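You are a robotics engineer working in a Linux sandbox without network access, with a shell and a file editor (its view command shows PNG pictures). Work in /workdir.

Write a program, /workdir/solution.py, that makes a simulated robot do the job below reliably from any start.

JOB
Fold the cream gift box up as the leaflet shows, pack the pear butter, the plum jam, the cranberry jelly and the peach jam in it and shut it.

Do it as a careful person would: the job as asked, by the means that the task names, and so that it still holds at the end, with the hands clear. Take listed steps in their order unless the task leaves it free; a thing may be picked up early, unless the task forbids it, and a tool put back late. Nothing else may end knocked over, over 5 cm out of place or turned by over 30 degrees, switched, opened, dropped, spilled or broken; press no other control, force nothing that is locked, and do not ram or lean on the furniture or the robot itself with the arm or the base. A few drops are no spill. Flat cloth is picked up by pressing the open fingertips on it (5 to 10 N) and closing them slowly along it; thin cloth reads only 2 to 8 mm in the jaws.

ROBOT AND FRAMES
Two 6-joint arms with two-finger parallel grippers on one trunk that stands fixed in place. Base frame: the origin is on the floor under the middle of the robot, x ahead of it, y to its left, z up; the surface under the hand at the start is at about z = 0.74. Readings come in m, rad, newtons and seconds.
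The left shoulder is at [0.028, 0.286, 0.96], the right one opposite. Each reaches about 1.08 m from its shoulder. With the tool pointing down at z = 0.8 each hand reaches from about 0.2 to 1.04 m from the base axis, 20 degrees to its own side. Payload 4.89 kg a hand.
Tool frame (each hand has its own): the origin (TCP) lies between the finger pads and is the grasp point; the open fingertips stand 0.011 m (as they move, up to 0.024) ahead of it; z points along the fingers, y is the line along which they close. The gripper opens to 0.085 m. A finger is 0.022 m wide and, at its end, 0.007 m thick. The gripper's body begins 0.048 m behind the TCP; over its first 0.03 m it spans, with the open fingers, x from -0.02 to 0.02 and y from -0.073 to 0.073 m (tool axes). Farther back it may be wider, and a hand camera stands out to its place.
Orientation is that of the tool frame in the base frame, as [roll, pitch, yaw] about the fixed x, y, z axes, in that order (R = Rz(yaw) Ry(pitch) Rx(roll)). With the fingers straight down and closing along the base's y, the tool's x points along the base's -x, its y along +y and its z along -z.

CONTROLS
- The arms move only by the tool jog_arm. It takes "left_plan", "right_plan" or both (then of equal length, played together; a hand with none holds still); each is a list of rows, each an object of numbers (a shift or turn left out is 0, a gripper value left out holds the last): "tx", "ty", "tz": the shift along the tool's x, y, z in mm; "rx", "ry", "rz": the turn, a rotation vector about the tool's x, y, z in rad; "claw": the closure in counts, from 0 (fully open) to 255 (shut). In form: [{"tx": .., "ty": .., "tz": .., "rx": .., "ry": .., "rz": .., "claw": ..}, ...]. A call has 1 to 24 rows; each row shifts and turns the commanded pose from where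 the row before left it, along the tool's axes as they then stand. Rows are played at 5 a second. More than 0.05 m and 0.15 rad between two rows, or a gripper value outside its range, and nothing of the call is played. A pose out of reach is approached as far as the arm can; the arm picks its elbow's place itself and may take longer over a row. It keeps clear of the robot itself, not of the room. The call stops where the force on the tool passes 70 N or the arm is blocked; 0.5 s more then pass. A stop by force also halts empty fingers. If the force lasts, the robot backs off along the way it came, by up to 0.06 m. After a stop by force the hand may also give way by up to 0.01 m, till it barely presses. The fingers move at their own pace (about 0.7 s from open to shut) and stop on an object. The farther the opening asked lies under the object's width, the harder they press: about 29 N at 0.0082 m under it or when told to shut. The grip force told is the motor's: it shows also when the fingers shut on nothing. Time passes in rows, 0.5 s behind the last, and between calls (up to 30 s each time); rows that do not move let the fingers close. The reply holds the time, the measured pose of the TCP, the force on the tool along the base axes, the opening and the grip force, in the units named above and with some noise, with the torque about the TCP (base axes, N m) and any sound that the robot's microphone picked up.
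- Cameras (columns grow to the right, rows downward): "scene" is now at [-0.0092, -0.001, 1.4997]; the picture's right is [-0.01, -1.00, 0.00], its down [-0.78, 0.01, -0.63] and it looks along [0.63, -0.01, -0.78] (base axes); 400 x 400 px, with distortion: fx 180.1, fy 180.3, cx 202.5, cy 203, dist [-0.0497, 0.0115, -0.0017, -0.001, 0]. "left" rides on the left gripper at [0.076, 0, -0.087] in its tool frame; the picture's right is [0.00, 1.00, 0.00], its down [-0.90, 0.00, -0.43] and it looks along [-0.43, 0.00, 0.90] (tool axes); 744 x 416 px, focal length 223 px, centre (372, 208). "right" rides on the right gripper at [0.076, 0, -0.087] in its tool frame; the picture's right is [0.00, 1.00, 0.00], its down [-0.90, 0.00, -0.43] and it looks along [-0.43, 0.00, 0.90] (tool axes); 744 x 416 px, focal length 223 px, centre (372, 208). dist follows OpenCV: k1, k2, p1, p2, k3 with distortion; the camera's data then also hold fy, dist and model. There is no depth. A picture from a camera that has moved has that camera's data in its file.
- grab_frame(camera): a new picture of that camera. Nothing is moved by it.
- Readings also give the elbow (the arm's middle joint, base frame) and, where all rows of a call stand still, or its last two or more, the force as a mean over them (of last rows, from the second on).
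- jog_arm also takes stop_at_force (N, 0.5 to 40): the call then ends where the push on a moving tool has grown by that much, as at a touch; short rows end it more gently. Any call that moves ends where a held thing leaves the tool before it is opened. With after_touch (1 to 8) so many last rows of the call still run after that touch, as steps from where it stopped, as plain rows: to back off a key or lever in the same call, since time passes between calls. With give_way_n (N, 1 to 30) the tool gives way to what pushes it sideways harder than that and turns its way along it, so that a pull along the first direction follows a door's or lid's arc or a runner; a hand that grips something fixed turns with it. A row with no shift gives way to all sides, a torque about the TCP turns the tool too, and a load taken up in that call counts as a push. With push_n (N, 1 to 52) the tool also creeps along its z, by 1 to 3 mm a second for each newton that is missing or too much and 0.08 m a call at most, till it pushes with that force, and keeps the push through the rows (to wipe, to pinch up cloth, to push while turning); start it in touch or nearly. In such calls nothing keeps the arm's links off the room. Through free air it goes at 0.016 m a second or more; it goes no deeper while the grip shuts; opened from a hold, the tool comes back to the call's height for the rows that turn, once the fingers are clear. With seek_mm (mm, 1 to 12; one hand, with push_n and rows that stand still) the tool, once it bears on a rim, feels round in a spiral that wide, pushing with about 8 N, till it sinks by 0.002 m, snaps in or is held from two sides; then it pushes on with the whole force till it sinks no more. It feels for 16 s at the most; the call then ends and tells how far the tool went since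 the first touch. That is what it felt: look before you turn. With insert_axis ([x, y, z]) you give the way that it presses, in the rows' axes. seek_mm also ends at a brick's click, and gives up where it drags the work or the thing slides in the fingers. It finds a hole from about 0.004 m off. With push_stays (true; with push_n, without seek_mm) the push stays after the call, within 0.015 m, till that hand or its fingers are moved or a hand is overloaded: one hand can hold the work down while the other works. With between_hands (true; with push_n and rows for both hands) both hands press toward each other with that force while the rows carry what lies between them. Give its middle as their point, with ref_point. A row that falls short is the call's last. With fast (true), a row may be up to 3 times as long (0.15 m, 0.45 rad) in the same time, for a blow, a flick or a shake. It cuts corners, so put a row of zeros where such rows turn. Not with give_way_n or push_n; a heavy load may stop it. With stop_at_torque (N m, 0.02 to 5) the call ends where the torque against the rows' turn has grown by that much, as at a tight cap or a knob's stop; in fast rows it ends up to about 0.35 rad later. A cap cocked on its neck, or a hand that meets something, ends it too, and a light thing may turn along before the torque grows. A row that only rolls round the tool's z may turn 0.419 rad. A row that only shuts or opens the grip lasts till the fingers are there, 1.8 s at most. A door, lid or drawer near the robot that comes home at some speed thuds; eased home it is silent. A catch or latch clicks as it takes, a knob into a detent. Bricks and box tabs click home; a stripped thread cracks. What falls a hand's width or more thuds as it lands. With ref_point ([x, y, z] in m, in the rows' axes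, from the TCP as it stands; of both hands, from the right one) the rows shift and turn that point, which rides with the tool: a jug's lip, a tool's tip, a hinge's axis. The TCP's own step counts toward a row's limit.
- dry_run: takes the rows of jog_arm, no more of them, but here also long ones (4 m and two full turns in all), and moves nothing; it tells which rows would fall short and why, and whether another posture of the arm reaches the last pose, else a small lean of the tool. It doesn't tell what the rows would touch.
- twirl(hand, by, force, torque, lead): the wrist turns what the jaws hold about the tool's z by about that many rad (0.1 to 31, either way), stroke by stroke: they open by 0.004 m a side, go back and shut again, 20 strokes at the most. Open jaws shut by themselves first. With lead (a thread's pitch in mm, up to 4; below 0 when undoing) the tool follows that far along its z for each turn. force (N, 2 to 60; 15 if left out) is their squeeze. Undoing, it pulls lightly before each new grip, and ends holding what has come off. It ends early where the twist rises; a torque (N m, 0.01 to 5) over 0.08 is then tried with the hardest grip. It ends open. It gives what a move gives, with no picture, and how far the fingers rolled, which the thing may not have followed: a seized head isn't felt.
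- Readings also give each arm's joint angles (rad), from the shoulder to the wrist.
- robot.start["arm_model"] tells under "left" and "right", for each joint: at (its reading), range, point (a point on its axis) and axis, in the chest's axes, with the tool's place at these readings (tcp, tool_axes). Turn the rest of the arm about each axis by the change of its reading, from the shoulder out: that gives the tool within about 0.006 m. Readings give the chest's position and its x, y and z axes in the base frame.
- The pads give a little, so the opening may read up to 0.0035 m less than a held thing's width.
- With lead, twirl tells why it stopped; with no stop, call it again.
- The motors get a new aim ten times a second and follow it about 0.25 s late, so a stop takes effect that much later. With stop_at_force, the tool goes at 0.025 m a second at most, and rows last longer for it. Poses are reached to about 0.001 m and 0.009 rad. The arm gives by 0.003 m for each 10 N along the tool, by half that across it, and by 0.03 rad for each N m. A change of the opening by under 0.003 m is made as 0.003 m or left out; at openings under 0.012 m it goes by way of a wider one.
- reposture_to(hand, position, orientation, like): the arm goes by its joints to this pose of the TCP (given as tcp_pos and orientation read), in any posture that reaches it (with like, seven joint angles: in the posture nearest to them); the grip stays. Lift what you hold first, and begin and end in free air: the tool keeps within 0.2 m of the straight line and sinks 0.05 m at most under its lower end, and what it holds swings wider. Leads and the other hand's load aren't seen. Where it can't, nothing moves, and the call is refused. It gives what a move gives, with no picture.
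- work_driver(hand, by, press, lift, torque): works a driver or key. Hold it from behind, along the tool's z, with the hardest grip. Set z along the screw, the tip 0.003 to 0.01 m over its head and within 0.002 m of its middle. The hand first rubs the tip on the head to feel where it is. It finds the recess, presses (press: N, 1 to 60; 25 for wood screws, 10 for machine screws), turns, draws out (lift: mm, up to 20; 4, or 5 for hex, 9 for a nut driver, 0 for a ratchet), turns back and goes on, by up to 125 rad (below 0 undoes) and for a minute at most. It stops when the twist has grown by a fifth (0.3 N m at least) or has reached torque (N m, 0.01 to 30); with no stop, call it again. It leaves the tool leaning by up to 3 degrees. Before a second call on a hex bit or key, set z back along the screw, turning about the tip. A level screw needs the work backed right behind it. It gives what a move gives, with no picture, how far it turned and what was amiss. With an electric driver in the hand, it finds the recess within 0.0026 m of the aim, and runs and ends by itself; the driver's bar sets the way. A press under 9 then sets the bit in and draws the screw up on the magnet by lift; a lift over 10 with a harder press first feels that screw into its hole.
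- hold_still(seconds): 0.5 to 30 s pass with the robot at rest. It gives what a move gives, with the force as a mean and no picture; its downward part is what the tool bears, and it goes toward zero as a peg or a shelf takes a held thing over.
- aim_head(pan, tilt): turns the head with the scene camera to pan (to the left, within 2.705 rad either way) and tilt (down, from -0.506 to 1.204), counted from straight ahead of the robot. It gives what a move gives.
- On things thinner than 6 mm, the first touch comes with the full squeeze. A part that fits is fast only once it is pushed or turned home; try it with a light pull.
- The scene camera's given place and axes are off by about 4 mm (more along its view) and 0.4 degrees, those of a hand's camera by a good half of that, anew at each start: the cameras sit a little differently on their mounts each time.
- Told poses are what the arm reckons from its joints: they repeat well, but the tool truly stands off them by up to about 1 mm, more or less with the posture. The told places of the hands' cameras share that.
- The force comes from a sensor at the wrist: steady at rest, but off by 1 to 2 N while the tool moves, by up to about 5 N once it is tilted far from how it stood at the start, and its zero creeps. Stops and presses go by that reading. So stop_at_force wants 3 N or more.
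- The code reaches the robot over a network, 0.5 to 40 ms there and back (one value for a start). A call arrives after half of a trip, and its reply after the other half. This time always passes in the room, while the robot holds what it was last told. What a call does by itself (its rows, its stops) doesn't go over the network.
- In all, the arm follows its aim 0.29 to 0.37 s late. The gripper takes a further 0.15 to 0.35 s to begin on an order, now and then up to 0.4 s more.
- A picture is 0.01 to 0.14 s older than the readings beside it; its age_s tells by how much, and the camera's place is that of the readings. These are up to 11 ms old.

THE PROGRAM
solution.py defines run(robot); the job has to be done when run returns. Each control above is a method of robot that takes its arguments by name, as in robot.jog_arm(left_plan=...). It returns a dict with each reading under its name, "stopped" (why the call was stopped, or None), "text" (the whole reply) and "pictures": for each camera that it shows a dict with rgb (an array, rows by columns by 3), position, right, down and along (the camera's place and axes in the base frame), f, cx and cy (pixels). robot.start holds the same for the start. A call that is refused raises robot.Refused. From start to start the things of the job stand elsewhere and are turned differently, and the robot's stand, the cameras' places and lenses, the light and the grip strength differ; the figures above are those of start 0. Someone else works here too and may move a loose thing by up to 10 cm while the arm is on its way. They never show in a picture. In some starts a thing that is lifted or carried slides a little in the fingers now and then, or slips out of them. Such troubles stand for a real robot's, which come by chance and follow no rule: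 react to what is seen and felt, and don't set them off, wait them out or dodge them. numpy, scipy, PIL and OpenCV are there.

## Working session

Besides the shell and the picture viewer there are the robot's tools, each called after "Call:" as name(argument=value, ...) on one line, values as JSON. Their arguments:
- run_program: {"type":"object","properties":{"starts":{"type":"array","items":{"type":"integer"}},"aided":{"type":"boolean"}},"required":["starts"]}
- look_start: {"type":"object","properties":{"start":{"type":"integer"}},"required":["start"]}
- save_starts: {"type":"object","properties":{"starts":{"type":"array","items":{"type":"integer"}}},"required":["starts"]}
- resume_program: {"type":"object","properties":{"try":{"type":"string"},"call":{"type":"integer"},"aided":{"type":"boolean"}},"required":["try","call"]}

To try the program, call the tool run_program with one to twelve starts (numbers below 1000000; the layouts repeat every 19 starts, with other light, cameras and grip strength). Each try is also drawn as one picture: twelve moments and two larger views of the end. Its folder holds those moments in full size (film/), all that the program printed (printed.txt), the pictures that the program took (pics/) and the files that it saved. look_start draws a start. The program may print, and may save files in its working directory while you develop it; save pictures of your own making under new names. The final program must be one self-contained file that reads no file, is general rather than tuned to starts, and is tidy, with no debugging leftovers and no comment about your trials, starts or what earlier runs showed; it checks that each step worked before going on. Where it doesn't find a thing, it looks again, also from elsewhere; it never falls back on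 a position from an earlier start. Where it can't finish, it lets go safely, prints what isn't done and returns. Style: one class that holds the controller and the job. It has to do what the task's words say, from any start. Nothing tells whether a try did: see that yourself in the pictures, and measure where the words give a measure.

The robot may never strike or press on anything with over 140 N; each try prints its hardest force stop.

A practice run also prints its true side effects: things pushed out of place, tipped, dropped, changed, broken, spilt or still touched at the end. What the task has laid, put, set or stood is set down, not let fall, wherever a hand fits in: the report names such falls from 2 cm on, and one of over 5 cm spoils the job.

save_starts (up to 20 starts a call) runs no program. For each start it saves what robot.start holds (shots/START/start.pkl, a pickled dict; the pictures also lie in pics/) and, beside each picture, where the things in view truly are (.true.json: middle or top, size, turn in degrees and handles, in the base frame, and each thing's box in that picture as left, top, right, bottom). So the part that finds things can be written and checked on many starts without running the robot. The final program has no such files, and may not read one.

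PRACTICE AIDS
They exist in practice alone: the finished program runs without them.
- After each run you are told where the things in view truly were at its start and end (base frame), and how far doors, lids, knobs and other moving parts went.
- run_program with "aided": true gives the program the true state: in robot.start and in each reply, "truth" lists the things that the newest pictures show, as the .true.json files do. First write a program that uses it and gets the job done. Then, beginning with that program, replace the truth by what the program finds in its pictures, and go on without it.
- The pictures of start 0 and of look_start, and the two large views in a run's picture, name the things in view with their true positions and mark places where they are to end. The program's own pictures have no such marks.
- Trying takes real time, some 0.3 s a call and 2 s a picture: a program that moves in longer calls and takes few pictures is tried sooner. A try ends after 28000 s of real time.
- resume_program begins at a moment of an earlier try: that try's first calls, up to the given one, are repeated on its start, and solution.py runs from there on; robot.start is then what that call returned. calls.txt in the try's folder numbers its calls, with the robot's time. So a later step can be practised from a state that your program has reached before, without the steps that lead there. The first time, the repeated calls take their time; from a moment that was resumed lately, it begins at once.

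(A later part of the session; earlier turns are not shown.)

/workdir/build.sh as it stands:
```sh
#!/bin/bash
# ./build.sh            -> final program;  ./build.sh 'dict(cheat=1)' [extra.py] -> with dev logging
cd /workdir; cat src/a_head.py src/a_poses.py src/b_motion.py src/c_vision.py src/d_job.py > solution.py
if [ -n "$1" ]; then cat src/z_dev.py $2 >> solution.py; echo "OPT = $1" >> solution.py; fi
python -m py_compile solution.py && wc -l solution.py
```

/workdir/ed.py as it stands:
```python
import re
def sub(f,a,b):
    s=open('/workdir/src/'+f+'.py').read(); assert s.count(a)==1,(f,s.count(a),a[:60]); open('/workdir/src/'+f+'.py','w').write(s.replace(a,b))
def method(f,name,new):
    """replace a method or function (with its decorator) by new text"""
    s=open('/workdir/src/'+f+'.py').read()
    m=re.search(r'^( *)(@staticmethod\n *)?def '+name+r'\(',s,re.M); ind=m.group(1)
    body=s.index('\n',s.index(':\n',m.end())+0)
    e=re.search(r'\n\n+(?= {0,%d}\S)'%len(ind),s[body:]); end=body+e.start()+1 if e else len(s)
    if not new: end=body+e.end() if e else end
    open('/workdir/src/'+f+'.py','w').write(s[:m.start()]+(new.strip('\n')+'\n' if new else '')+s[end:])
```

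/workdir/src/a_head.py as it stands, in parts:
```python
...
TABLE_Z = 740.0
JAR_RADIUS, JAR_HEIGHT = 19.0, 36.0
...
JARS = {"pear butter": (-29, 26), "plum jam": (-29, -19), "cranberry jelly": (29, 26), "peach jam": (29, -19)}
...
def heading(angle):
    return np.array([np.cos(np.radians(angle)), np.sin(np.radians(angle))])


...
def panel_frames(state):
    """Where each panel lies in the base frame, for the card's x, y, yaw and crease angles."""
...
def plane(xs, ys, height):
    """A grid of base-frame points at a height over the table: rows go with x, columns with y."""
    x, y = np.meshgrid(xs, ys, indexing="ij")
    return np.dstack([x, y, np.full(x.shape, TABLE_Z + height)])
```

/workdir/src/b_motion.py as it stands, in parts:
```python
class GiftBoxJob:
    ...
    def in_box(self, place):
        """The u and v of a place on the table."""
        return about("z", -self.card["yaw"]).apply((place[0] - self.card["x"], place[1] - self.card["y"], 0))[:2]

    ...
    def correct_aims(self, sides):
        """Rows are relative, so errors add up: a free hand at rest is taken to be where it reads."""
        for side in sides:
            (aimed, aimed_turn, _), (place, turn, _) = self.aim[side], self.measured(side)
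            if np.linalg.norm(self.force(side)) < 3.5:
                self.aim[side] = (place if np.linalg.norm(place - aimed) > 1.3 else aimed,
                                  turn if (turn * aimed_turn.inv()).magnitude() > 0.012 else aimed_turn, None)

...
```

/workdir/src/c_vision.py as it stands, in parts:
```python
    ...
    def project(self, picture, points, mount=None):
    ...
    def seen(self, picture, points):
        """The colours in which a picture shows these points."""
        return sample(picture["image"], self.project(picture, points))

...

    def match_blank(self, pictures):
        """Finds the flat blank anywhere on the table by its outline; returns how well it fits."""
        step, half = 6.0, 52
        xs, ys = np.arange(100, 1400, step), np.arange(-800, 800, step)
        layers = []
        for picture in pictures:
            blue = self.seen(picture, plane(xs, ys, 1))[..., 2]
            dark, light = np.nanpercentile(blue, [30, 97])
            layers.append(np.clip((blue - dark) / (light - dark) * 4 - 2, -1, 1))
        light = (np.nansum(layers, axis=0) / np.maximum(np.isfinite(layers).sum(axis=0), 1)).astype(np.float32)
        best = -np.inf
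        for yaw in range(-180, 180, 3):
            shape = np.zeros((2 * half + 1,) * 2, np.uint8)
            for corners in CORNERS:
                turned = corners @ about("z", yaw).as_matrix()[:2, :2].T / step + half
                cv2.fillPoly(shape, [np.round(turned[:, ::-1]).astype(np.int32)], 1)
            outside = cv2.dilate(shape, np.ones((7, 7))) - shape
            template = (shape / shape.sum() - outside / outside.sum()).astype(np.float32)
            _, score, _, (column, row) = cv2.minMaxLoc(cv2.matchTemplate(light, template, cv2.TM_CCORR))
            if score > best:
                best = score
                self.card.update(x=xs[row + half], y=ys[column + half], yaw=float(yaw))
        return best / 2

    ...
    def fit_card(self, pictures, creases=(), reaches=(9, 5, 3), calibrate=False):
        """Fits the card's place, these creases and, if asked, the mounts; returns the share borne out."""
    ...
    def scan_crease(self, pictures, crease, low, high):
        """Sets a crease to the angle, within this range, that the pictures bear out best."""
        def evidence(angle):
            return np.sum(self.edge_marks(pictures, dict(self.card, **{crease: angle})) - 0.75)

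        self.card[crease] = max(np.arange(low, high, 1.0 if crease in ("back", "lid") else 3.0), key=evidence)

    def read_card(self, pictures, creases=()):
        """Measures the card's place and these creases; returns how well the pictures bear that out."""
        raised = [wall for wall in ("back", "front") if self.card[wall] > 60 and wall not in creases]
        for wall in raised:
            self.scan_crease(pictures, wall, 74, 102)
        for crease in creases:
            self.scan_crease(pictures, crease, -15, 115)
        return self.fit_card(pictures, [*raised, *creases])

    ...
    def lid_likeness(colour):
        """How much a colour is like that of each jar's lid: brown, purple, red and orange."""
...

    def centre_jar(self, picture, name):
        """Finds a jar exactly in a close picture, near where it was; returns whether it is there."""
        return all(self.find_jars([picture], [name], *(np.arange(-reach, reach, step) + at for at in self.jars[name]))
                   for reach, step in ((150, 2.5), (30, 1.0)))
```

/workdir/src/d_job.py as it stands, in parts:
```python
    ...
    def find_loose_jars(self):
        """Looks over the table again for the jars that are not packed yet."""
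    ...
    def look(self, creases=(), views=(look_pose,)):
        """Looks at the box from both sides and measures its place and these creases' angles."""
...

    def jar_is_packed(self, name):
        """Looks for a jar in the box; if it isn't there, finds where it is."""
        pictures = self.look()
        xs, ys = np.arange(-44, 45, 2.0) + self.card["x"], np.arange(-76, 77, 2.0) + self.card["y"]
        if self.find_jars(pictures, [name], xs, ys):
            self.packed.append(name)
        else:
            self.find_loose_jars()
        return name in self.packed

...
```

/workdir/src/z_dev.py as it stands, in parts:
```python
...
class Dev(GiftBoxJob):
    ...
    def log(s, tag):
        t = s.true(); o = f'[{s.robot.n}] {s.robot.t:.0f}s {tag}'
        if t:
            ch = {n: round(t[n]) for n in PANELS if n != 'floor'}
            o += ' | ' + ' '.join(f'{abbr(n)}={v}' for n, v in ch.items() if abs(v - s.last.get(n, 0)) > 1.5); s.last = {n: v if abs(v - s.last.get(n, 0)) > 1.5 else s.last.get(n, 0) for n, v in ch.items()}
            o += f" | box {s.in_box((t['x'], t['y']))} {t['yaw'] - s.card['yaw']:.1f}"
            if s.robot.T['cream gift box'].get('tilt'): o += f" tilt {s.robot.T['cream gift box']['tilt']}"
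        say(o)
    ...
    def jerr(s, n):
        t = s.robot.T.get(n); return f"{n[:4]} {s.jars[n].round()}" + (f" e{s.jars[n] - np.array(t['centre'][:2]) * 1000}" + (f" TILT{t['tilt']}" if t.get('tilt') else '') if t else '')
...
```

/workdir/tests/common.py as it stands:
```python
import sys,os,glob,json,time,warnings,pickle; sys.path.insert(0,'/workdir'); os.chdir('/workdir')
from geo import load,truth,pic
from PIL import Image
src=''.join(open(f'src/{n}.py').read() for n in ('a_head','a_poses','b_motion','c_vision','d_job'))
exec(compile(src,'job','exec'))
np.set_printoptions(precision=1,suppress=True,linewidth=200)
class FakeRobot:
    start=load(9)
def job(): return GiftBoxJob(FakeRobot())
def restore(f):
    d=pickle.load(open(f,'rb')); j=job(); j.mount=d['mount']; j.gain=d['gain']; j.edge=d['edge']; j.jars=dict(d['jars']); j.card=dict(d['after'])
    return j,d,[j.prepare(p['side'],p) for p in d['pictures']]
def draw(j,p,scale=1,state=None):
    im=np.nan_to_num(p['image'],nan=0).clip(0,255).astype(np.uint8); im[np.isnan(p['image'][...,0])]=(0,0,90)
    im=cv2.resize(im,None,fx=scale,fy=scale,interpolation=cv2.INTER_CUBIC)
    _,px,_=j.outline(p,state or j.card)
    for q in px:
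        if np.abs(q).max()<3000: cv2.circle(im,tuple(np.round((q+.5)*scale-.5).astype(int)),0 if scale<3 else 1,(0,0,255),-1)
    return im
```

```bash
cd /workdir/tests; ls ../runs/035_start10/ | head -50; cat > t_in.py <<'E'
from common import *
ims=[]
for f in sys.argv[1:]:
    j,d,ps=restore(f); t=d['true']
    print(f,{k:round(t[k]) for k in ('x','y','yaw')})
    for p in ps[:2]:
        c=j.project(p,np.array([t['x'],t['y'],770.])).astype(int)
        im=np.nan_to_num(p['image']).clip(0,255).astype(np.uint8)[max(c[1]-90,0):c[1]+70,c[0]-80:c[0]+80]
        im=cv2.resize(im,(480,480),interpolation=cv2.INTER_CUBIC); ims.append(im)
        for n in JARS:
            q=np.array(d['T'][n]['centre'][:2])*1000
            pts=np.array([[ (*(q+r*heading(a)),777) for r in (0,6,12) for a in range(0,360,45)]])
            col=j.seen(p,pts)[0]; print(' ',n,j.in_box(q),np.nanmedian(col,axis=0),np.nanstd(col,axis=0))
Image.fromarray(np.hstack(ims)).save('view/one.png')
E
python t_in.py runs/039_start4/301_look.pkl
```

```text
006_jars.pkl
009_close.pkl
021_close.pkl
033_close.pkl
048_jars.pkl
067_look.pkl
083_look.pkl
098_look.pkl
127_look.pkl
146_look.pkl
167_look.pkl
212_look.pkl
228_look.pkl
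259_look.pkl
268_look.pkl
272_close.pkl
286_close.pkl
300_close.pkl
314_close.pkl
328_look.pkl
329_jars.pkl
343_look.pkl
367_look.pkl
calls.txt
film
film.png
pics
printed.txt
solution.py
runs/039_start4/301_look.pkl {'x': 698, 'y': 11, 'yaw': -89}
  pear butter [-28.5  26.1] [72.  48.3 29.8] [4.2 2.9 1.7]
  plum jam [-276.5   29.7] [118.1  77.6 143. ] [6.1 8.4 4.3]
  cranberry jelly [457.3  57.2] [157.1  57.7  52.3] [5.2 5.4 3.3]
  peach jam [370.9 126.1] [178.3 115.5  51.8] [4.9 3.5 7.3]
  pear butter [-28.5  26.1] [74.4 53.1 37.4] [7.7 7.8 8. ]
  plum jam [-276.5   29.7] [107.3  66.4 131.9] [2.1 2.8 5.8]
  cranberry jelly [457.3  57.2] [nan nan nan] [nan nan nan]
  peach jam [370.9 126.1] [nan nan nan] [nan nan nan]/workdir/tests/t_in.py:13: RuntimeWarning: All-NaN slice encountered
  col=j.seen(p,pts)[0]; print(' ',n,j.in_box(q),np.nanmedian(col,axis=0),np.nanstd(col,axis=0))
numpy/lib/_nanfunctions_impl.py:2015: RuntimeWarning: Degrees of freedom <= 0 for slice.
  var = nanvar(a, axis=axis, dtype=dtype, out=out, ddof=ddof,
```

```bash
cd /workdir/tests; python t_in.py runs/035_start10/328_look.pkl 2>&1 | grep -v Warn
```

```text
runs/035_start10/328_look.pkl {'x': 701, 'y': 6, 'yaw': -87}
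  pear butter [-31.4  24.1] [76.  51.5 30.5] [4.7 3.6 3. ]
  plum jam [-31.6 -20. ] [ 93.   56.2 114.8] [2.7 3.2 2.9]
  cranberry jelly [27.7 25.1] [126.1  37.1  32.6] [6.9 4.3 4.9]
  peach jam [ 25.5 -18.8] [188.4 122.   49.6] [2.6 3.5 7.4]
  pear butter [-31.4  24.1] [94.8 72.7 59.5] [13.4 14.3 15. ]
  plum jam [-31.6 -20. ] [148.1 126.6 165.6] [21.1 25.3 20.6]
  cranberry jelly [27.7 25.1] [142.5  61.7  56.7] [12.1 13.3 13.9]
  peach jam [ 25.5 -18.8] [220.5 162.  110.6] [10.8 16.  23.9]
```

View /workdir/view/one.png

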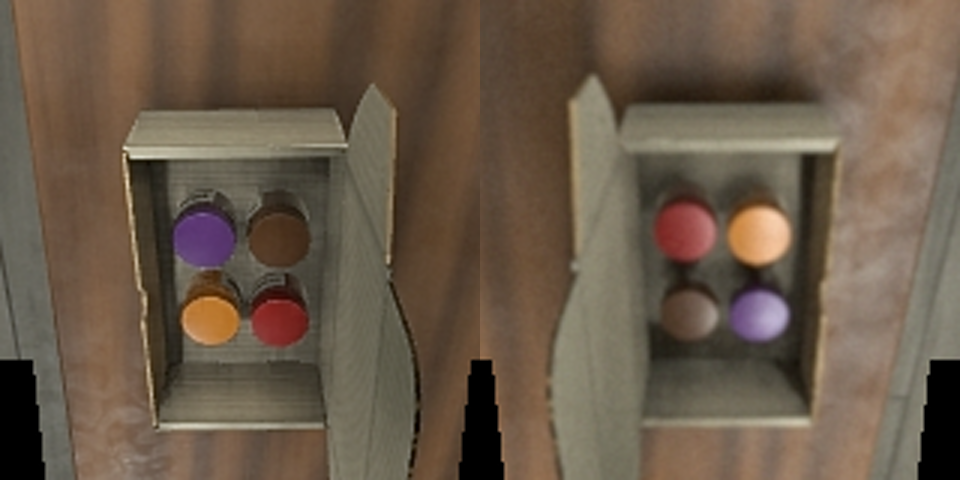

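```bash
cd /workdir; awk -F'[][]' '$2>=168 && $2<=190' runs/039_start4/dev.txt | grep -v RESYNC | cut -c1-175; echo; awk -F'[][]' '$2>=236 && $2<=268' runs/039_start4/dev.txt | grep -v RESYNC | cut -c1-175
```

```text
[168] 392s     r[183.5 -17.4  63.7] F[-0.5 -0.7  1.1] g57.3 e0.7/10 |  | box [1.  1.6] -0.5
[169] 394s     r[158.5 -18.3  63.5] F[0.4 0.  1.7] g57.3 e0.7/10 |  | box [1.  1.6] -0.5
[170] 397s     r[122.6 -18.5  68.9] F[ 0.6 -0.3  1.5] g57.3 e0.7/10 | row=59 rwt=58 | box [1.  1.6] -0.5
[171] 399s     r[ 84.2 -18.6  56. ] F[ 0.9 -0.4  2. ] g65.1 e0.5/5 | rfe=88 row=78 rwt=60 | box [1.  1.6] -0.5
[172] 402s     r[ 73.5 -18.3  48.9] F[0.8 0.2 1.8] g60.3 e0.5/11 | rfe=90 rbe=90 row=90 rwt=70 riw=3 | box [1.  1.6] -0.5
[173] 404s     r[ 74.  -18.5  42.9] F[ 6.2 -1.6  1.1] g52.2 e2.2/8 | rwt=86 riw=5 | box [1.  1.6] -0.5
  [174] STOP stopped in row 5 (right hand): the held thing left the tool; the commanded pose 
[175] 407s     l[-46.   10.8   4.9] F[-1.  -2.  24.9] g0.0 e7.9/12 | rwt=95 riw=7 | box [-0.   1.6] -0.5
[176] 408s     r[ 74.2 -18.6  40. ] F[ 3.5 -1.   0.3] g46.6 e0.6/4 |  | box [-0.   1.6] -0.5
[177] 409s     r[ 77.2 -18.4  36. ] F[ 5.4 -2.3  2.8] g38.5 e1.5/7 | rwt=104 riw=15 | box [-1.   1.6] -0.5
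  [178] STOP stopped in row 5 (right hand): the held thing left the tool; the commanded pose 
[179] 412s     l[-46.1  10.8   4.8] F[-1.  -4.3 23.9] g0.0 e7.9/7 | riw=29 | box [-1.   1.6] -0.5
[180] 413s     r[ 77.8 -17.9  27.7] F[ 3.7 -3.1  3.6] g36.3 e1.7/9 |  | box [-1.   1.6] -0.5
[181] 416s     r[ 81.  -16.9  16.2] F[4.9 0.1 4.7] g29.6 e2.5/6 | riw=47 | box [-1.   1.6] -0.5
[182] 417s     r[ 85.3 -16.7  13.3] F[ 1.2 -0.9  3.8] g21.5 e2.5/3 | riw=59 | box [-1.   1.6] -0.5
[183] 418s     r[ 86.7 -16.8  14.4] F[-5.   0.2  3.4] g19.2 e3.6/9 | rwt=98 riw=67 | box [-1.   1.6] -0.5
[184] 420s     r[ 93.5 -16.6  14.8] F[ 2.6 -3.4  9.3] g6.3 e3.5/10 | rwt=73 riw=107 | box [-0.   1.6] -0.5
[185] 422s     r[ 93.6 -16.8  14.2] F[ 1.2 -0.2  6.6] g6.3 e2.9/8 | rwt=81 riw=100 | box [-0.   1.6] -0.5
[186] 425s     r[ 93.7 -17.1  14.5] F[-0.2 -0.6  0.3] g27.8 e0.0/6 | rwt=85 riw=94 | box [-0.   1.6] -0.5
[187] 426s     r[ 92.8 -18.2 106.5] F[-0.3 -0.6 -0.8] g27.8 e3.3/6 |  | box [-0.   1.6] -0.5
[188] 428s     r[90.9  0.  67.4] F[ 0.5 -0.7  0.4] g0.0 e0.0/5 |  | box [-0.   1.6] -0.5
  [189] heard: click, click
[189] 430s     r[90.2 -0.4 63.5] F[ 0.4 -1.3  9.1] g0.0 e3.7/6 | rwt=89 riw=90 | box [-0.   1.6] -0.5
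[190] 431s     r[ 90.4  -0.7 109.7] F[ 0.4 -0.4 -0.1] g0.0 e1.1/5 |  | box [-0.   1.6] -0.5

[236] 544s     l[-193.7  -17.6   54.3] F[ 0.5 -1.6  0.3] g0.0 e0.8/8 | low=46 | box [ 0.8 -0.8] 0.6
[237] 546s     l[-183.4  -17.6   63.8] F[ 1.2 -1.7  1.2] g57.7 e0.4/8 |  | box [ 0.8 -0.8] 0.6
[238] 547s     l[-158.6  -17.8   63.9] F[ 0.9 -2.4  0.4] g57.7 e0.5/8 | lfe=85 | box [ 0.8 -0.8] 0.6
[239] 550s     l[-122.6  -17.7   69.2] F[ 0.8 -1.7  1.1] g57.7 e0.3/8 | low=58 lwt=57 | box [ 0.8 -0.8] 0.6
[240] 552s     l[-84.8 -17.3  56.2] F[-0.  -2.3  1.9] g64.8 e0.8/8 | lfe=88 low=74 lwt=64 | box [ 0.8 -0.8] 0.6
[241] 555s     l[-73.5 -17.3  49. ] F[ 0.9 -1.9  1.2] g59.9 e0.8/3 | lfe=90 low=90 lwt=69 liw=3 | box [ 0.8 -0.8] 0.6
[242] 557s     l[-72.7 -17.1  43.9] F[ 0.6 -1.4  1. ] g53.6 e1.1/8 | lwt=83 liw=5 | box [ 0.8 -0.8] 0.6
[243] 559s     l[-74.2 -16.9  39.7] F[ 0.4 -1.4  1.6] g47.4 e1.1/4 | lwt=95 liw=7 | box [ 0.8 -0.8] 0.6
  [244] STOP stopped in row 5 (left hand): the held thing left the tool; the commanded pose i
[245] 562s     r[ 94.6 -17.3  25.3] F[-0.  -0.8  0.1] g6.3 e0.1/7 | lwt=104 liw=14 | box [ 0.8 -1.8] 0.6
[246] 562s     l[-76.9 -17.5  35.5] F[ 1.6 -0.9  1. ] g40.0 e0.8/6 |  | box [ 0.8 -1.8] 0.6
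  [247] STOP stopped in row 5 (left hand): the held thing left the tool; the commanded pose i
[248] 565s     r[ 94.9 -17.2  25.3] F[-0.1 -0.4  0.3] g6.3 e0.3/6 | liw=30 | box [ 0.8 -0.8] 0.6
[249] 566s     l[-77.4 -17.4  27.2] F[-0.6 -1.2  2.3] g36.3 e0.0/5 |  | box [ 1.8 -0.8] 0.6
  [250] STOP stopped in row 4 (left hand): the held thing left the tool; the commanded pose i
[251] 569s     r[ 94.7 -17.6  25.4] F[ 1.3 -0.1 -0.1] g6.3 e0.3/2 | liw=47 | box [ 0.8 -1.8] 0.6
[252] 570s     l[-80.  -17.6  14.8] F[-1.2 -0.8 -0.6] g31.1 e0.7/6 |  | box [ 0.8 -0.8] -0.4
[253] 572s     l[-86.  -17.7  12.9] F[1.1 0.5 1.3] g21.1 e0.0/8 | liw=59 | box [ 0.8 -0.8] -0.4
[254] 574s     l[-88.  -17.6  13.6] F[ 6.  -0.6  4. ] g19.6 e1.7/16 | lwt=100 liw=64 | box [-0.2 -0.8] -0.4
[255] 575s     l[-89.7 -17.2  13.8] F[10.2 -0.2  7.5] g19.2 e3.7/16 | liw=66 | box [-1.2 -0.8] -0.4
[256] 577s     l[-89.8 -17.3  13.8] F[ 9.8 -0.1  7.3] g18.9 e3.6/17 | lwt=98 liw=68 | box [-1.2 -0.8] -0.4
[257] 579s     l[-80.2 -18.2  13. ] F[-1.2 -0.3 -0.1] g31.8 e1.2/2 | lwt=95 liw=56 | box [ 0.8 -0.8] 0.6
[258] 581s     l[-86.4 -18.   10.3] F[-0.3 -0.9 -0.5] g20.4 e1.1/5 | lwt=101 liw=64 | box [ 0.8 -0.8] -0.4
[259] 583s     l[-89.9 -17.9  11.7] F[ 0.9 -0.3 -1. ] g14.1 e1.1/4 | lwt=81 liw=90 | box [ 0.8 -0.8] 0.6
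[260] 584s     l[-93.6 -17.5  11.7] F[ 1.3 -1.2  2.5] g6.3 e0.6/4 | lwt=75 liw=105 | box [ 0.8 -0.8] -0.4
[261] 587s     l[-93.5 -17.5  11.6] F[ 1.  -0.7  2.5] g6.3 e0.6/4 |  | box [ 0.8 -0.8] -0.4
[262] 589s     l[-93.5 -17.4  10.5] F[ 1.5  0.1 -1.2] g27.8 e1.2/4 | lwt=83 liw=97 | box [ 0.8 -0.8] -0.4
[263] 590s     l[-93.7 -17.8 104.7] F[ 1.3  0.3 -1.4] g27.8 e2.0/4 |  | box [ 0.8 -0.8] 0.6
[264] 592s     l[-91.5   0.   68.1] F[ 1.5 -0.1 -1. ] g0.0 e0.0/4 |  | box [ 0.8 -0.8] 0.6
  [265] heard: click, click
[265] 594s     l[-90.6  -0.1  63.3] F[ 0.7 -1.5  5.6] g0.0 e3.3/4 | lwt=88 liw=91 | box [ 0.8 -0.8] 0.6
[266] 595s     l[-90.5   0.1 110.8] F[ 0.5 -1.3 -0.8] g0.0 e1.0/4 |  | box [ 0.8 -0.8] 0.6
[267] 598s     r[ 94.1 -17.1  25.2] F[-0.2  0.1  0.1] g27.8 e0.4/3 |  | box [ 0.8 -0.8] 0.6
[268] 599s     r[ 94.5 -17.7 104.9] F[ 0.8 -0.   0.1] g27.8 e0.5/3 |  | box [ 0.8 -0.8] 0.6
[268] 599s STEP from 230: lock_side (-1,) -> None |  | box [ 0.8 -0.8] 0.6
```

```bash
cd /workdir; cat > /tmp/e.py <<'E'
import sys; sys.path.insert(0,'/workdir')
from ed import *
sub('b_motion','np.linalg.norm(place - aimed) > 1.3','np.linalg.norm(place - aimed) > 2.2')
method('c_vision','read_card','''
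    def read_card(self, pictures, creases=()):
        """Measures the card's place and these creases; returns how well the pictures bear that out."""
        raised = [wall for wall in ("back", "front") if self.card[wall] > 60 and wall not in creases]
        for crease in (*raised, *creases):
            self.scan_crease(pictures, crease, 74 if crease in raised else -15, 95 if crease in ("back", "front") else 115)
        return self.fit_card(pictures, [*raised, *creases])
''')
sub('c_vision','''    def centre_jar(self''','''    def find_jar_in_box(self, pictures, name):
        """Looks in the box for a patch of a lid's size in this jar's colour; returns whether it is there."""
        inside = plane(np.arange(-88, 89, 2.0), np.arange(-52, 53, 2.0), JAR_HEIGHT - TABLE_Z)
        floor = panel_frames(self.card)[0]
        points, shares = inside @ floor[:3, :3].T + floor[:3, 3], []
        for picture in pictures:
            colour = np.nan_to_num(self.seen(picture, points))
            like = self.lid_likeness(colour)[list(JARS).index(name)] * (colour.min(axis=2) < 0.85 * colour.max(axis=2))
            shares.append(cv2.GaussianBlur(like, (0, 0), 4.5, borderType=cv2.BORDER_CONSTANT))
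        share = np.mean(shares, axis=0)
        for other in self.packed:
            share *= np.linalg.norm(points[..., :2] - self.jars[other], axis=2) > 33
        if share.max() > 0.45:
            self.jars[name] = points.reshape(-1, 3)[share.argmax(), :2]
        return share.max() > 0.45

    def centre_jar(self''')
method('d_job','jar_is_packed','''
    def jar_is_packed(self, name):
        """Looks for a jar in the box; if it isn't seen there, finds where it is."""
        if not self.find_jar_in_box(self.look()[:2], name):
            self.find_loose_jars()
        if np.all(np.abs(self.in_box(self.jars[name])) < (90, 55)):
            self.packed.append(name)
        return name in self.packed
''')
sub('z_dev','''    def match_blank(s''','''    def find_jar_in_box(s, pictures, name):
        r = super().find_jar_in_box(pictures, name); s.log(f'INBOX {r} {s.jerr(name)} uv {s.in_box(s.jars[name])}'); return r
    def match_blank(s''')
E
python /tmp/e.py; cd tests; cat > t_in.py <<'E'
from common import *
for f in sys.argv[1:]:
    j,d,ps=restore(f); t=d['true']; j.card.update({k:t[k] for k in ('x','y','yaw')})
    for n in JARS:
        q=np.array(d['T'][n]['centre'][:2])*1000
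        r=j.find_jar_in_box(ps[:2],n); print(n,r,j.in_box(q),j.jars[n]-q)
E
sed -i 's/        if share.max() > 0.45:/        print(round(share.max(),2),end=" ")\n&/' ../src/c_vision.py; python t_in.py runs/039_start4/282_look.pkl runs/039_start4/301_look.pkl runs/035_start10/328_look.pkl;  sed -i '/print(round(share.max/d' ../src/c_vision.py
```

```text
0.6 pear butter True [-327.7  -39.3] [  76.3 -400.5]
0.0 plum jam False [-277.5   29.8] [-2. -1.]
0.0 cranberry jelly False [456.1  61. ] [-1.  0.]
0.0 peach jam False [369.3 129.6] [-2.  2.]
0.96 pear butter True [-29.5  27.5] [0.4 4.5]
0.0 plum jam False [-277.5   29.8] [-2. -1.]
0.0 cranberry jelly False [456.1  61. ] [-1.  0.]
0.0 peach jam False [369.3 129.6] [-2.  2.]
0.95 pear butter True [-27.8  23.5] [-1.5  0.1]
0.86 plum jam True [-28.1 -20.6] [ 0.6 -0.1]
0.92 cranberry jelly True [31.3 24.4] [-2.4 -0.8]
0.84 peach jam True [ 29.  -19.5] [-0.4 -1. ]
```

```bash
cd /workdir/tests; cat > t_in2.py <<'E'
from common import *
ims=[]
for f in sys.argv[1:]:
    j,d,ps=restore(f); t=d['true']; j.card.update({k:t[k] for k in ('x','y','yaw')})
    inside = plane(np.arange(-88, 89, 2.0), np.arange(-52, 53, 2.0), JAR_HEIGHT - TABLE_Z)
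    floor = panel_frames(j.card)[0]; points=inside @ floor[:3, :3].T + floor[:3, 3]
    for p in ps[:2]:
        c=np.nan_to_num(j.seen(p,points)); ims.append(cv2.resize(c.clip(0,255).astype(np.uint8),None,fx=3,fy=3,interpolation=cv2.INTER_NEAREST))
        print(f[5:],[c[a,b].round() for a,b in ((80,40),(44,26),(8,40),(44,3))])
Image.fromarray(np.hstack(ims)).save('view/one.png')
E
python t_in2.py runs/039_start4/282_look.pkl runs/039_start4/301_look.pkl runs/035_start10/268_look.pkl runs/035_start10/328_look.pkl
```

```text
039_start4/282_look.pkl [array([83., 74., 58.], dtype=float32), array([162., 152., 128.], dtype=float32), array([116., 108.,  89.], dtype=float32), array([59., 54., 44.], dtype=float32)]
039_start4/282_look.pkl [array([113., 106.,  87.], dtype=float32), array([171., 160., 138.], dtype=float32), array([83., 74., 57.], dtype=float32), array([61., 58., 45.], dtype=float32)]
039_start4/301_look.pkl [array([80., 73., 58.], dtype=float32), array([155., 147., 122.], dtype=float32), array([71., 65., 55.], dtype=float32), array([57., 52., 43.], dtype=float32)]
039_start4/301_look.pkl [array([114., 105.,  86.], dtype=float32), array([152., 144., 120.], dtype=float32), array([56., 51., 38.], dtype=float32), array([61., 57., 44.], dtype=float32)]
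035_start10/268_look.pkl [array([74., 69., 56.], dtype=float32), array([163., 158., 135.], dtype=float32), array([111., 108.,  92.], dtype=float32), array([64., 60., 48.], dtype=float32)]
035_start10/268_look.pkl [array([116., 111.,  92.], dtype=float32), array([174., 168., 147.], dtype=float32), array([80., 75., 62.], dtype=float32), array([63., 58., 44.], dtype=float32)]
035_start10/328_look.pkl [array([63., 58., 46.], dtype=float32), array([89., 85., 73.], dtype=float32), array([66., 63., 53.], dtype=float32), array([45., 41., 32.], dtype=float32)]
035_start10/328_look.pkl [array([74., 70., 56.], dtype=float32), array([73., 69., 59.], dtype=float32), array([68., 67., 56.], dtype=float32), array([49., 45., 36.], dtype=float32)]
```

View /workdir/view/one.png

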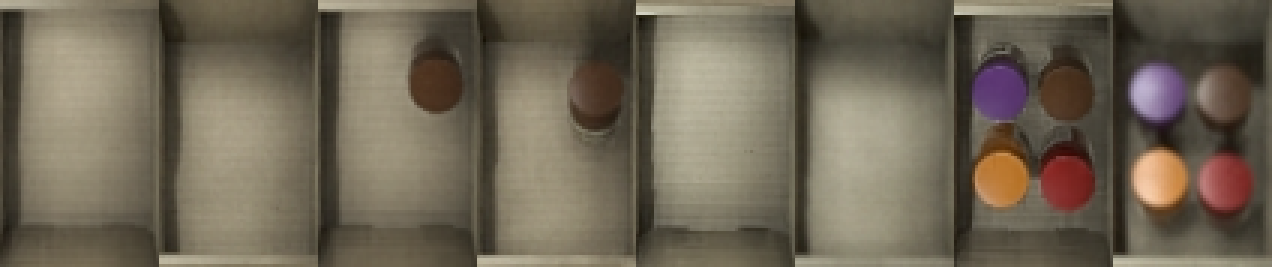

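```bash
cd /workdir; cat > /tmp/e.py <<'E'
import sys; sys.path.insert(0,'/workdir')
from ed import *
sub('c_vision','''            like = self.lid_likeness(colour)[list(JARS).index(name)] * (colour.min(axis=2) < 0.85 * colour.max(axis=2))
''','''            like = self.lid_likeness(colour)[list(JARS).index(name)] * (colour.max(axis=2) > 1.2 * colour[..., 1])
''')
E
python /tmp/e.py; cd tests; sed -i 's/        if share.max() > 0.45:/        print(round(share.max(),2),end=" ")\n&/' ../src/c_vision.py; python t_in.py runs/039_start4/282_look.pkl runs/039_start4/301_look.pkl runs/035_start10/328_look.pkl;  sed -i '/print(round(share.max/d' ../src/c_vision.py; cd ..; ./build.sh 'dict()'
```

```text
0.03 pear butter False [-327.7  -39.3] [-1. -2.]
0.0 plum jam False [-277.5   29.8] [-2. -1.]
0.0 cranberry jelly False [456.1  61. ] [-1.  0.]
0.0 peach jam False [369.3 129.6] [-2.  2.]
0.89 pear butter True [-29.5  27.5] [-1.6  2.4]
0.0 plum jam False [-277.5   29.8] [-2. -1.]
0.0 cranberry jelly False [456.1  61. ] [-1.  0.]
0.0 peach jam False [369.3 129.6] [-2.  2.]
0.83 pear butter True [-27.8  23.5] [2.5 0.3]
0.83 plum jam True [-28.1 -20.6] [2.6 0. ]
0.92 cranberry jelly True [31.3 24.4] [-2.4 -0.8]
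0.84 peach jam True [ 29.  -19.5] [-0.4 -1. ]
1329 solution.py
```

Call:
run_program(starts=[7,11,12,13], aided=true)

```text
start 7: the program ran to its end; ended at 879 s after 422 calls; force stops 0; side effects: none; picture: runs/040_start7/film.png
truly, at the start (base frame, m): cream gift box middle [0.75, -0.059, 0.741], turned -131.0 degrees; pear butter middle [0.634, 0.313, 0.758], turned 108.0 degrees; cream gift box inside top [0.753, -0.061, 0.742], turned -131.0 degrees; plum jam middle [0.649, 0.141, 0.758], turned 36.0 degrees; cranberry jelly middle [0.685, -0.35, 0.758], turned 160.0 degrees; peach jam middle [0.66, -0.424, 0.758], turned 171.0 degrees; cream gift box front wall middle [0.684, -0.002, 0.741], turned to 0.0 degrees (shut 90.0, open 0.0); cream gift box right inner wall middle [0.624, -0.205, 0.741], turned to 0.0 degrees (shut 90.0, open 0.0); cream gift box left front ear middle [0.762, 0.086, 0.741], turned to -0.0 degrees (shut 90.0, open 0.0); cream gift box right front ear middle [0.608, -0.093, 0.741], turned to -0.0 degrees (shut 90.0, open 0.0); cream gift box right wall top middle [0.645, -0.181, 0.741], turned to 0.0 degrees (shut 90.0, open 0.0); cream gift box right outer wall middle [0.667, -0.155, 0.741], turned to -0.0 degrees (shut 90.0, open 0.0); cream gift box right back ear middle [0.738, -0.204, 0.741], turned to 0.0 degrees (shut 90.0, open 0.0); cream gift box left outer wall middle [0.832, 0.038, 0.741], turned to -0.0 degrees (shut 90.0, open 0.0); cream gift box right lid wing middle [0.81, -0.256, 0.741], turned to 0.0 degrees (shut 90.0, open 0.0); cream gift box left wall top middle [0.854, 0.063, 0.741], turned to 0.0 degrees (shut 90.0, open 0.0)
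truly, at the end (base frame, m): cream gift box left wall top middle [0.692, 0.099, 0.803], turned to 87.4 degrees (shut 90.0, open 0.0); cream gift box right wall top middle [0.699, -0.089, 0.803], turned to 88.5 degrees (shut 90.0, open 0.0); cream gift box left outer wall middle [0.692, 0.101, 0.772], turned to 89.6 degrees (shut 90.0, open 0.0); cream gift box right outer wall middle [0.699, -0.091, 0.772], turned to 89.6 degrees (shut 90.0, open 0.0); cream gift box right lid wing middle [0.698, -0.083, 0.778], turned to 88.3 degrees (shut 90.0, open 0.0); cream gift box left inner wall middle [0.692, 0.096, 0.773], turned to 92.1 degrees (shut 90.0, open 0.0); cream gift box right inner wall middle [0.698, -0.086, 0.773], turned to 91.6 degrees (shut 90.0, open 0.0); cream gift box lid middle [0.695, 0.005, 0.801], turned to 90.9 degrees (shut 90.0, open 0.0); cream gift box front wall middle [0.639, 0.003, 0.772], turned to 89.2 degrees (shut 90.0, open 0.0); cream gift box tuck flap middle [0.641, 0.003, 0.771], turned to 88.7 degrees (shut 90.0, open 0.0)
truly, parts that move: cream gift box front wall turns from 90 (shut) to 0 (open) degrees: 0 at the start, 0 to 148.8 on the way, 89.2 at the end; cream gift box right inner wall turns from 90 (shut) to 0 (open) degrees: 0 at the start, 0 to 105 on the way, 91.6 at the end; cream gift box left front ear turns from 90 (shut) to 0 (open) degrees: -0 at the start, -27.1 to 151.4 on the way, 89.5 at the end; cream gift box right front ear turns from 90 (shut) to 0 (open) degrees: -0 at the start, -27.1 to 151.8 on the way, 89.5 at the end; cream gift box right wall top turns from 90 (shut) to 0 (open) degrees: 0 at the start, 0 to 103.4 on the way, 88.5 at the end; cream gift box right outer wall turns from 90 (shut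) to 0 (open) degrees: -0 at the start, -0.1 to 90.4 on the way, 89.6 at the end; cream gift box right back ear turns from 90 (shut) to 0 (open) degrees: 0 at the start, -27.6 to 149.5 on the way, 89.5 at the end; cream gift box left outer wall turns from 90 (shut) to 0 (open) degrees: -0 at the start, -0.1 to 90.4 on the way, 89.6 at the end
Trouble: a jar slipped out of the fingers.
[358] check failed: jar_is_packed ('peach jam',)
The box is folded, packed and shut.

start 11: the program ran to its end; ended at 921 s after 431 calls; force stops 0; side effects: none; picture: runs/040_start11/film.png
truly, at the start (base frame, m): cream gift box middle [0.707, 0.052, 0.741], turned -134.0 degrees; pear butter middle [0.67, 0.37, 0.758], turned -11.0 degrees; cream gift box inside top [0.71, 0.05, 0.742], turned -134.0 degrees; plum jam middle [0.663, 0.292, 0.758], turned 0.0 degrees; cranberry jelly middle [0.657, -0.422, 0.758], turned -65.0 degrees; peach jam middle [0.699, -0.253, 0.758], turned 84.0 degrees; cream gift box right inner wall middle [0.574, -0.088, 0.741], turned to 0.0 degrees (shut 90.0, open 0.0); cream gift box right wall top middle [0.596, -0.064, 0.741], turned to 0.0 degrees (shut 90.0, open 0.0); cream gift box right back ear middle [0.687, -0.092, 0.741], turned to 0.0 degrees (shut 90.0, open 0.0); cream gift box right lid wing middle [0.756, -0.148, 0.741], turned to 0.0 degrees (shut 90.0, open 0.0); cream gift box right outer wall middle [0.619, -0.04, 0.741], turned to -0.0 degrees (shut 90.0, open 0.0); cream gift box front wall middle [0.644, 0.112, 0.741], turned to 0.0 degrees (shut 90.0, open 0.0); cream gift box right front ear middle [0.563, 0.026, 0.741], turned to -0.0 degrees (shut 90.0, open 0.0); cream gift box left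 front ear middle [0.726, 0.197, 0.741], turned to -0.0 degrees (shut 90.0, open 0.0); cream gift box back wall middle [0.77, -0.008, 0.741], turned to -0.0 degrees (shut 90.0, open 0.0); cream gift box lid middle [0.832, -0.067, 0.741], turned to -0.0 degrees (shut 90.0, open 0.0)
truly, at the end (base frame, m): cream gift box left wall top middle [0.697, 0.102, 0.803], turned to 87.1 degrees (shut 90.0, open 0.0); cream gift box right wall top middle [0.697, -0.086, 0.803], turned to 89.1 degrees (shut 90.0, open 0.0); cream gift box left outer wall middle [0.697, 0.104, 0.772], turned to 89.6 degrees (shut 90.0, open 0.0); cream gift box right outer wall middle [0.697, -0.088, 0.772], turned to 89.6 degrees (shut 90.0, open 0.0); cream gift box left inner wall middle [0.697, 0.099, 0.773], turned to 92.4 degrees (shut 90.0, open 0.0); cream gift box right lid wing middle [0.697, -0.08, 0.778], turned to 88.3 degrees (shut 90.0, open 0.0); cream gift box right inner wall middle [0.697, -0.083, 0.773], turned to 90.9 degrees (shut 90.0, open 0.0); cream gift box lid middle [0.697, 0.008, 0.801], turned to 90.9 degrees (shut 90.0, open 0.0); cream gift box front wall middle [0.641, 0.008, 0.772], turned to 89.2 degrees (shut 90.0, open 0.0); cream gift box tuck flap middle [0.643, 0.008, 0.771], turned to 88.7 degrees (shut 90.0, open 0.0); cream gift box back wall middle [0.752, 0.008, 0.772], turned to 91.2 degrees (shut 90.0, open 0.0)
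truly, parts that move: cream gift box right inner wall turns from 90 (shut) to 0 (open) degrees: 0 at the start, 0 to 105.8 on the way, 90.9 at the end; cream gift box right wall top turns from 90 (shut) to 0 (open) degrees: 0 at the start, 0 to 103.4 on the way, 89.1 at the end; cream gift box right back ear turns from 90 (shut) to 0 (open) degrees: 0 at the start, -27.6 to 150.1 on the way, 89.5 at the end; cream gift box right lid wing turns from 90 (shut) to 0 (open) degrees: 0 at the start, 0 to 93.4 on the way, 88.3 at the end; cream gift box right outer wall turns from 90 (shut) to 0 (open) degrees: -0 at the start, -0.1 to 90.4 on the way, 89.6 at the end; cream gift box front wall turns from 90 (shut) to 0 (open) degrees: 0 at the start, 0 to 148.7 on the way, 89.2 at the end; cream gift box right front ear turns from 90 (shut) to 0 (open) degrees: -0 at the start, -26.8 to 152 on the way, 89.5 at the end; cream gift box left front ear turns from 90 (shut) to 0 (open) degrees: -0 at the start, -26.8 to 151.7 on the way, 89.5 at the end
Trouble: a jar slipped out of the fingers.
[329] check failed: jar_is_packed ('plum jam',)
The box is folded, packed and shut.

start 12: the program ran to its end; ended at 879 s after 408 calls; force stops 0; side effects: none; picture: runs/040_start12/film.png
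truly, at the start (base frame, m): cream gift box middle [0.694, 0.044, 0.741], turned -111.0 degrees; pear butter middle [0.77, 0.362, 0.758], turned 0.0 degrees; cream gift box inside top [0.698, 0.042, 0.742], turned -111.0 degrees; plum jam middle [0.818, 0.2, 0.759], turned 34.0 degrees; cranberry jelly middle [0.731, -0.286, 0.758], turned 127.0 degrees; peach jam middle [0.798, -0.326, 0.758], turned -168.0 degrees; cream gift box left inner wall middle [0.764, 0.224, 0.741], turned to 0.0 degrees (shut 90.0, open 0.0); cream gift box left wall top middle [0.752, 0.193, 0.741], turned to -0.0 degrees (shut 90.0, open 0.0); cream gift box left front ear middle [0.657, 0.185, 0.741], turned to -0.0 degrees (shut 90.0, open 0.0); cream gift box left outer wall middle [0.74, 0.162, 0.741], turned to -0.0 degrees (shut 90.0, open 0.0); cream gift box right inner wall middle [0.624, -0.136, 0.741], turned to -0.0 degrees (shut 90.0, open 0.0); cream gift box right wall top middle [0.636, -0.106, 0.741], turned to -0.0 degrees (shut 90.0, open 0.0); cream gift box right outer wall middle [0.648, -0.075, 0.741], turned to -0.0 degrees (shut 90.0, open 0.0); cream gift box right front ear middle [0.572, -0.036, 0.741], turned to -0.0 degrees (shut 90.0, open 0.0); cream gift box left back ear middle [0.816, 0.123, 0.741], turned to 0.0 degrees (shut 90.0, open 0.0); cream gift box right back ear middle [0.731, -0.097, 0.741], turned to 0.0 degrees (shut 90.0, open 0.0)
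truly, at the end (base frame, m): cream gift box right wall top middle [0.699, -0.092, 0.803], turned to 89.3 degrees (shut 90.0, open 0.0); cream gift box left wall top middle [0.694, 0.095, 0.803], turned to 88.9 degrees (shut 90.0, open 0.0); cream gift box right outer wall middle [0.699, -0.095, 0.772], turned to 89.6 degrees (shut 90.0, open 0.0); cream gift box left outer wall middle [0.694, 0.097, 0.772], turned to 89.6 degrees (shut 90.0, open 0.0); cream gift box right lid wing middle [0.698, -0.087, 0.778], turned to 88.3 degrees (shut 90.0, open 0.0); cream gift box right inner wall middle [0.699, -0.09, 0.773], turned to 90.7 degrees (shut 90.0, open 0.0); cream gift box left inner wall middle [0.694, 0.092, 0.773], turned to 90.5 degrees (shut 90.0, open 0.0); cream gift box lid middle [0.696, 0.001, 0.801], turned to 90.9 degrees (shut 90.0, open 0.0); cream gift box front wall middle [0.64, 0.0, 0.772], turned to 89.2 degrees (shut 90.0, open 0.0); cream gift box tuck flap middle [0.642, 0.0, 0.771], turned to 88.7 degrees (shut 90.0, open 0.0); cream gift box back wall middle [0.752, 0.003, 0.772], turned to 91.2 degrees (shut 90.0, open 0.0)
truly, parts that move: cream gift box left inner wall turns from 90 (shut) to 0 (open) degrees: 0 at the start, 0 to 104.4 on the way, 90.5 at the end; cream gift box left wall top turns from 90 (shut) to 0 (open) degrees: -0 at the start, -0.9 to 103.8 on the way, 88.9 at the end; cream gift box left front ear turns from 90 (shut) to 0 (open) degrees: -0 at the start, -27.7 to 153.4 on the way, 89.5 at the end; cream gift box left outer wall turns from 90 (shut) to 0 (open) degrees: -0 at the start, -0.1 to 90.4 on the way, 89.6 at the end; cream gift box right inner wall turns from 90 (shut) to 0 (open) degrees: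 -0 at the start, -0.1 to 105.3 on the way, 90.7 at the end; cream gift box right wall top turns from 90 (shut) to 0 (open) degrees: -0 at the start, -0 to 103.8 on the way, 89.3 at the end; cream gift box right outer wall turns from 90 (shut) to 0 (open) degrees: -0 at the start, -0.1 to 90.4 on the way, 89.6 at the end; cream gift box right front ear turns from 90 (shut) to 0 (open) degrees: -0 at the start, -27.7 to 149.2 on the way, 89.5 at the end
The box is folded, packed and shut.

start 13: the program ran to its end; ended at 882 s after 423 calls; force stops 0; side effects: none; picture: runs/040_start13/film.png
truly, at the start (base frame, m): cream gift box middle [0.661, 0.015, 0.741], turned -108.0 degrees; pear butter middle [0.569, 0.217, 0.758], turned -167.0 degrees; cream gift box inside top [0.665, 0.014, 0.742], turned -108.0 degrees; plum jam middle [0.88, 0.262, 0.758], turned 26.0 degrees; cranberry jelly middle [0.769, -0.308, 0.758], turned 20.0 degrees; peach jam middle [0.653, -0.27, 0.758], turned -36.0 degrees; cream gift box right inner wall middle [0.603, -0.169, 0.741], turned to 0.0 degrees (shut 90.0, open 0.0); cream gift box right wall top middle [0.613, -0.138, 0.741], turned to 0.0 degrees (shut 90.0, open 0.0); cream gift box right outer wall middle [0.623, -0.106, 0.741], turned to -0.0 degrees (shut 90.0, open 0.0); cream gift box right back ear middle [0.707, -0.123, 0.741], turned to 0.0 degrees (shut 90.0, open 0.0); cream gift box right front ear middle [0.544, -0.072, 0.741], turned to -0.0 degrees (shut 90.0, open 0.0); cream gift box left inner wall middle [0.719, 0.199, 0.741], turned to 0.0 degrees (shut 90.0, open 0.0); cream gift box right lid wing middle [0.794, -0.143, 0.741], turned to 0.0 degrees (shut 90.0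, open 0.0); cream gift box left wall top middle [0.71, 0.168, 0.741], turned to 0.0 degrees (shut 90.0, open 0.0); cream gift box left front ear middle [0.615, 0.154, 0.741], turned to -0.0 degrees (shut 90.0, open 0.0); cream gift box left outer wall middle [0.7, 0.136, 0.741], turned to -0.0 degrees (shut 90.0, open 0.0)
truly, at the end (base frame, m): cream gift box left wall top middle [0.697, 0.099, 0.803], turned to 88.7 degrees (shut 90.0, open 0.0); cream gift box right wall top middle [0.7, -0.088, 0.803], turned to 89.1 degrees (shut 90.0, open 0.0); cream gift box left outer wall middle [0.697, 0.102, 0.772], turned to 89.6 degrees (shut 90.0, open 0.0); cream gift box right outer wall middle [0.7, -0.09, 0.772], turned to 89.6 degrees (shut 90.0, open 0.0); cream gift box right lid wing middle [0.699, -0.083, 0.778], turned to 88.3 degrees (shut 90.0, open 0.0); cream gift box left inner wall middle [0.697, 0.097, 0.773], turned to 90.7 degrees (shut 90.0, open 0.0); cream gift box right inner wall middle [0.7, -0.086, 0.773], turned to 91.0 degrees (shut 90.0, open 0.0); cream gift box lid middle [0.698, 0.006, 0.801], turned to 90.9 degrees (shut 90.0, open 0.0); cream gift box front wall middle [0.642, 0.005, 0.772], turned to 89.2 degrees (shut 90.0, open 0.0); cream gift box tuck flap middle [0.644, 0.005, 0.771], turned to 88.7 degrees (shut 90.0, open 0.0); cream gift box back wall middle [0.754, 0.007, 0.772], turned to 91.2 degrees (shut 90.0, open 0.0)
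truly, parts that move: cream gift box right inner wall turns from 90 (shut) to 0 (open) degrees: 0 at the start, 0 to 106.3 on the way, 91 at the end; cream gift box right wall top turns from 90 (shut) to 0 (open) degrees: 0 at the start, 0 to 103.6 on the way, 89.1 at the end; cream gift box right outer wall turns from 90 (shut) to 0 (open) degrees: -0 at the start, -0.1 to 90.4 on the way, 89.6 at the end; cream gift box right back ear turns from 90 (shut) to 0 (open) degrees: 0 at the start, -26.9 to 149.5 on the way, 89.5 at the end; cream gift box right front ear turns from 90 (shut) to 0 (open) degrees: -0 at the start, -27.7 to 152.9 on the way, 89.5 at the end; cream gift box left inner wall turns from 90 (shut) to 0 (open) degrees: 0 at the start, 0 to 103 on the way, 90.7 at the end; cream gift box right lid wing turns from 90 (shut) to 0 (open) degrees: 0 at the start, -0.5 to 93.5 on the way, 88.3 at the end; cream gift box left wall top turns from 90 (shut) to 0 (open) degrees: 0 at the start, -0.9 to 103.9 on the way, 88.7 at the end
The box is folded, packed and shut.
```

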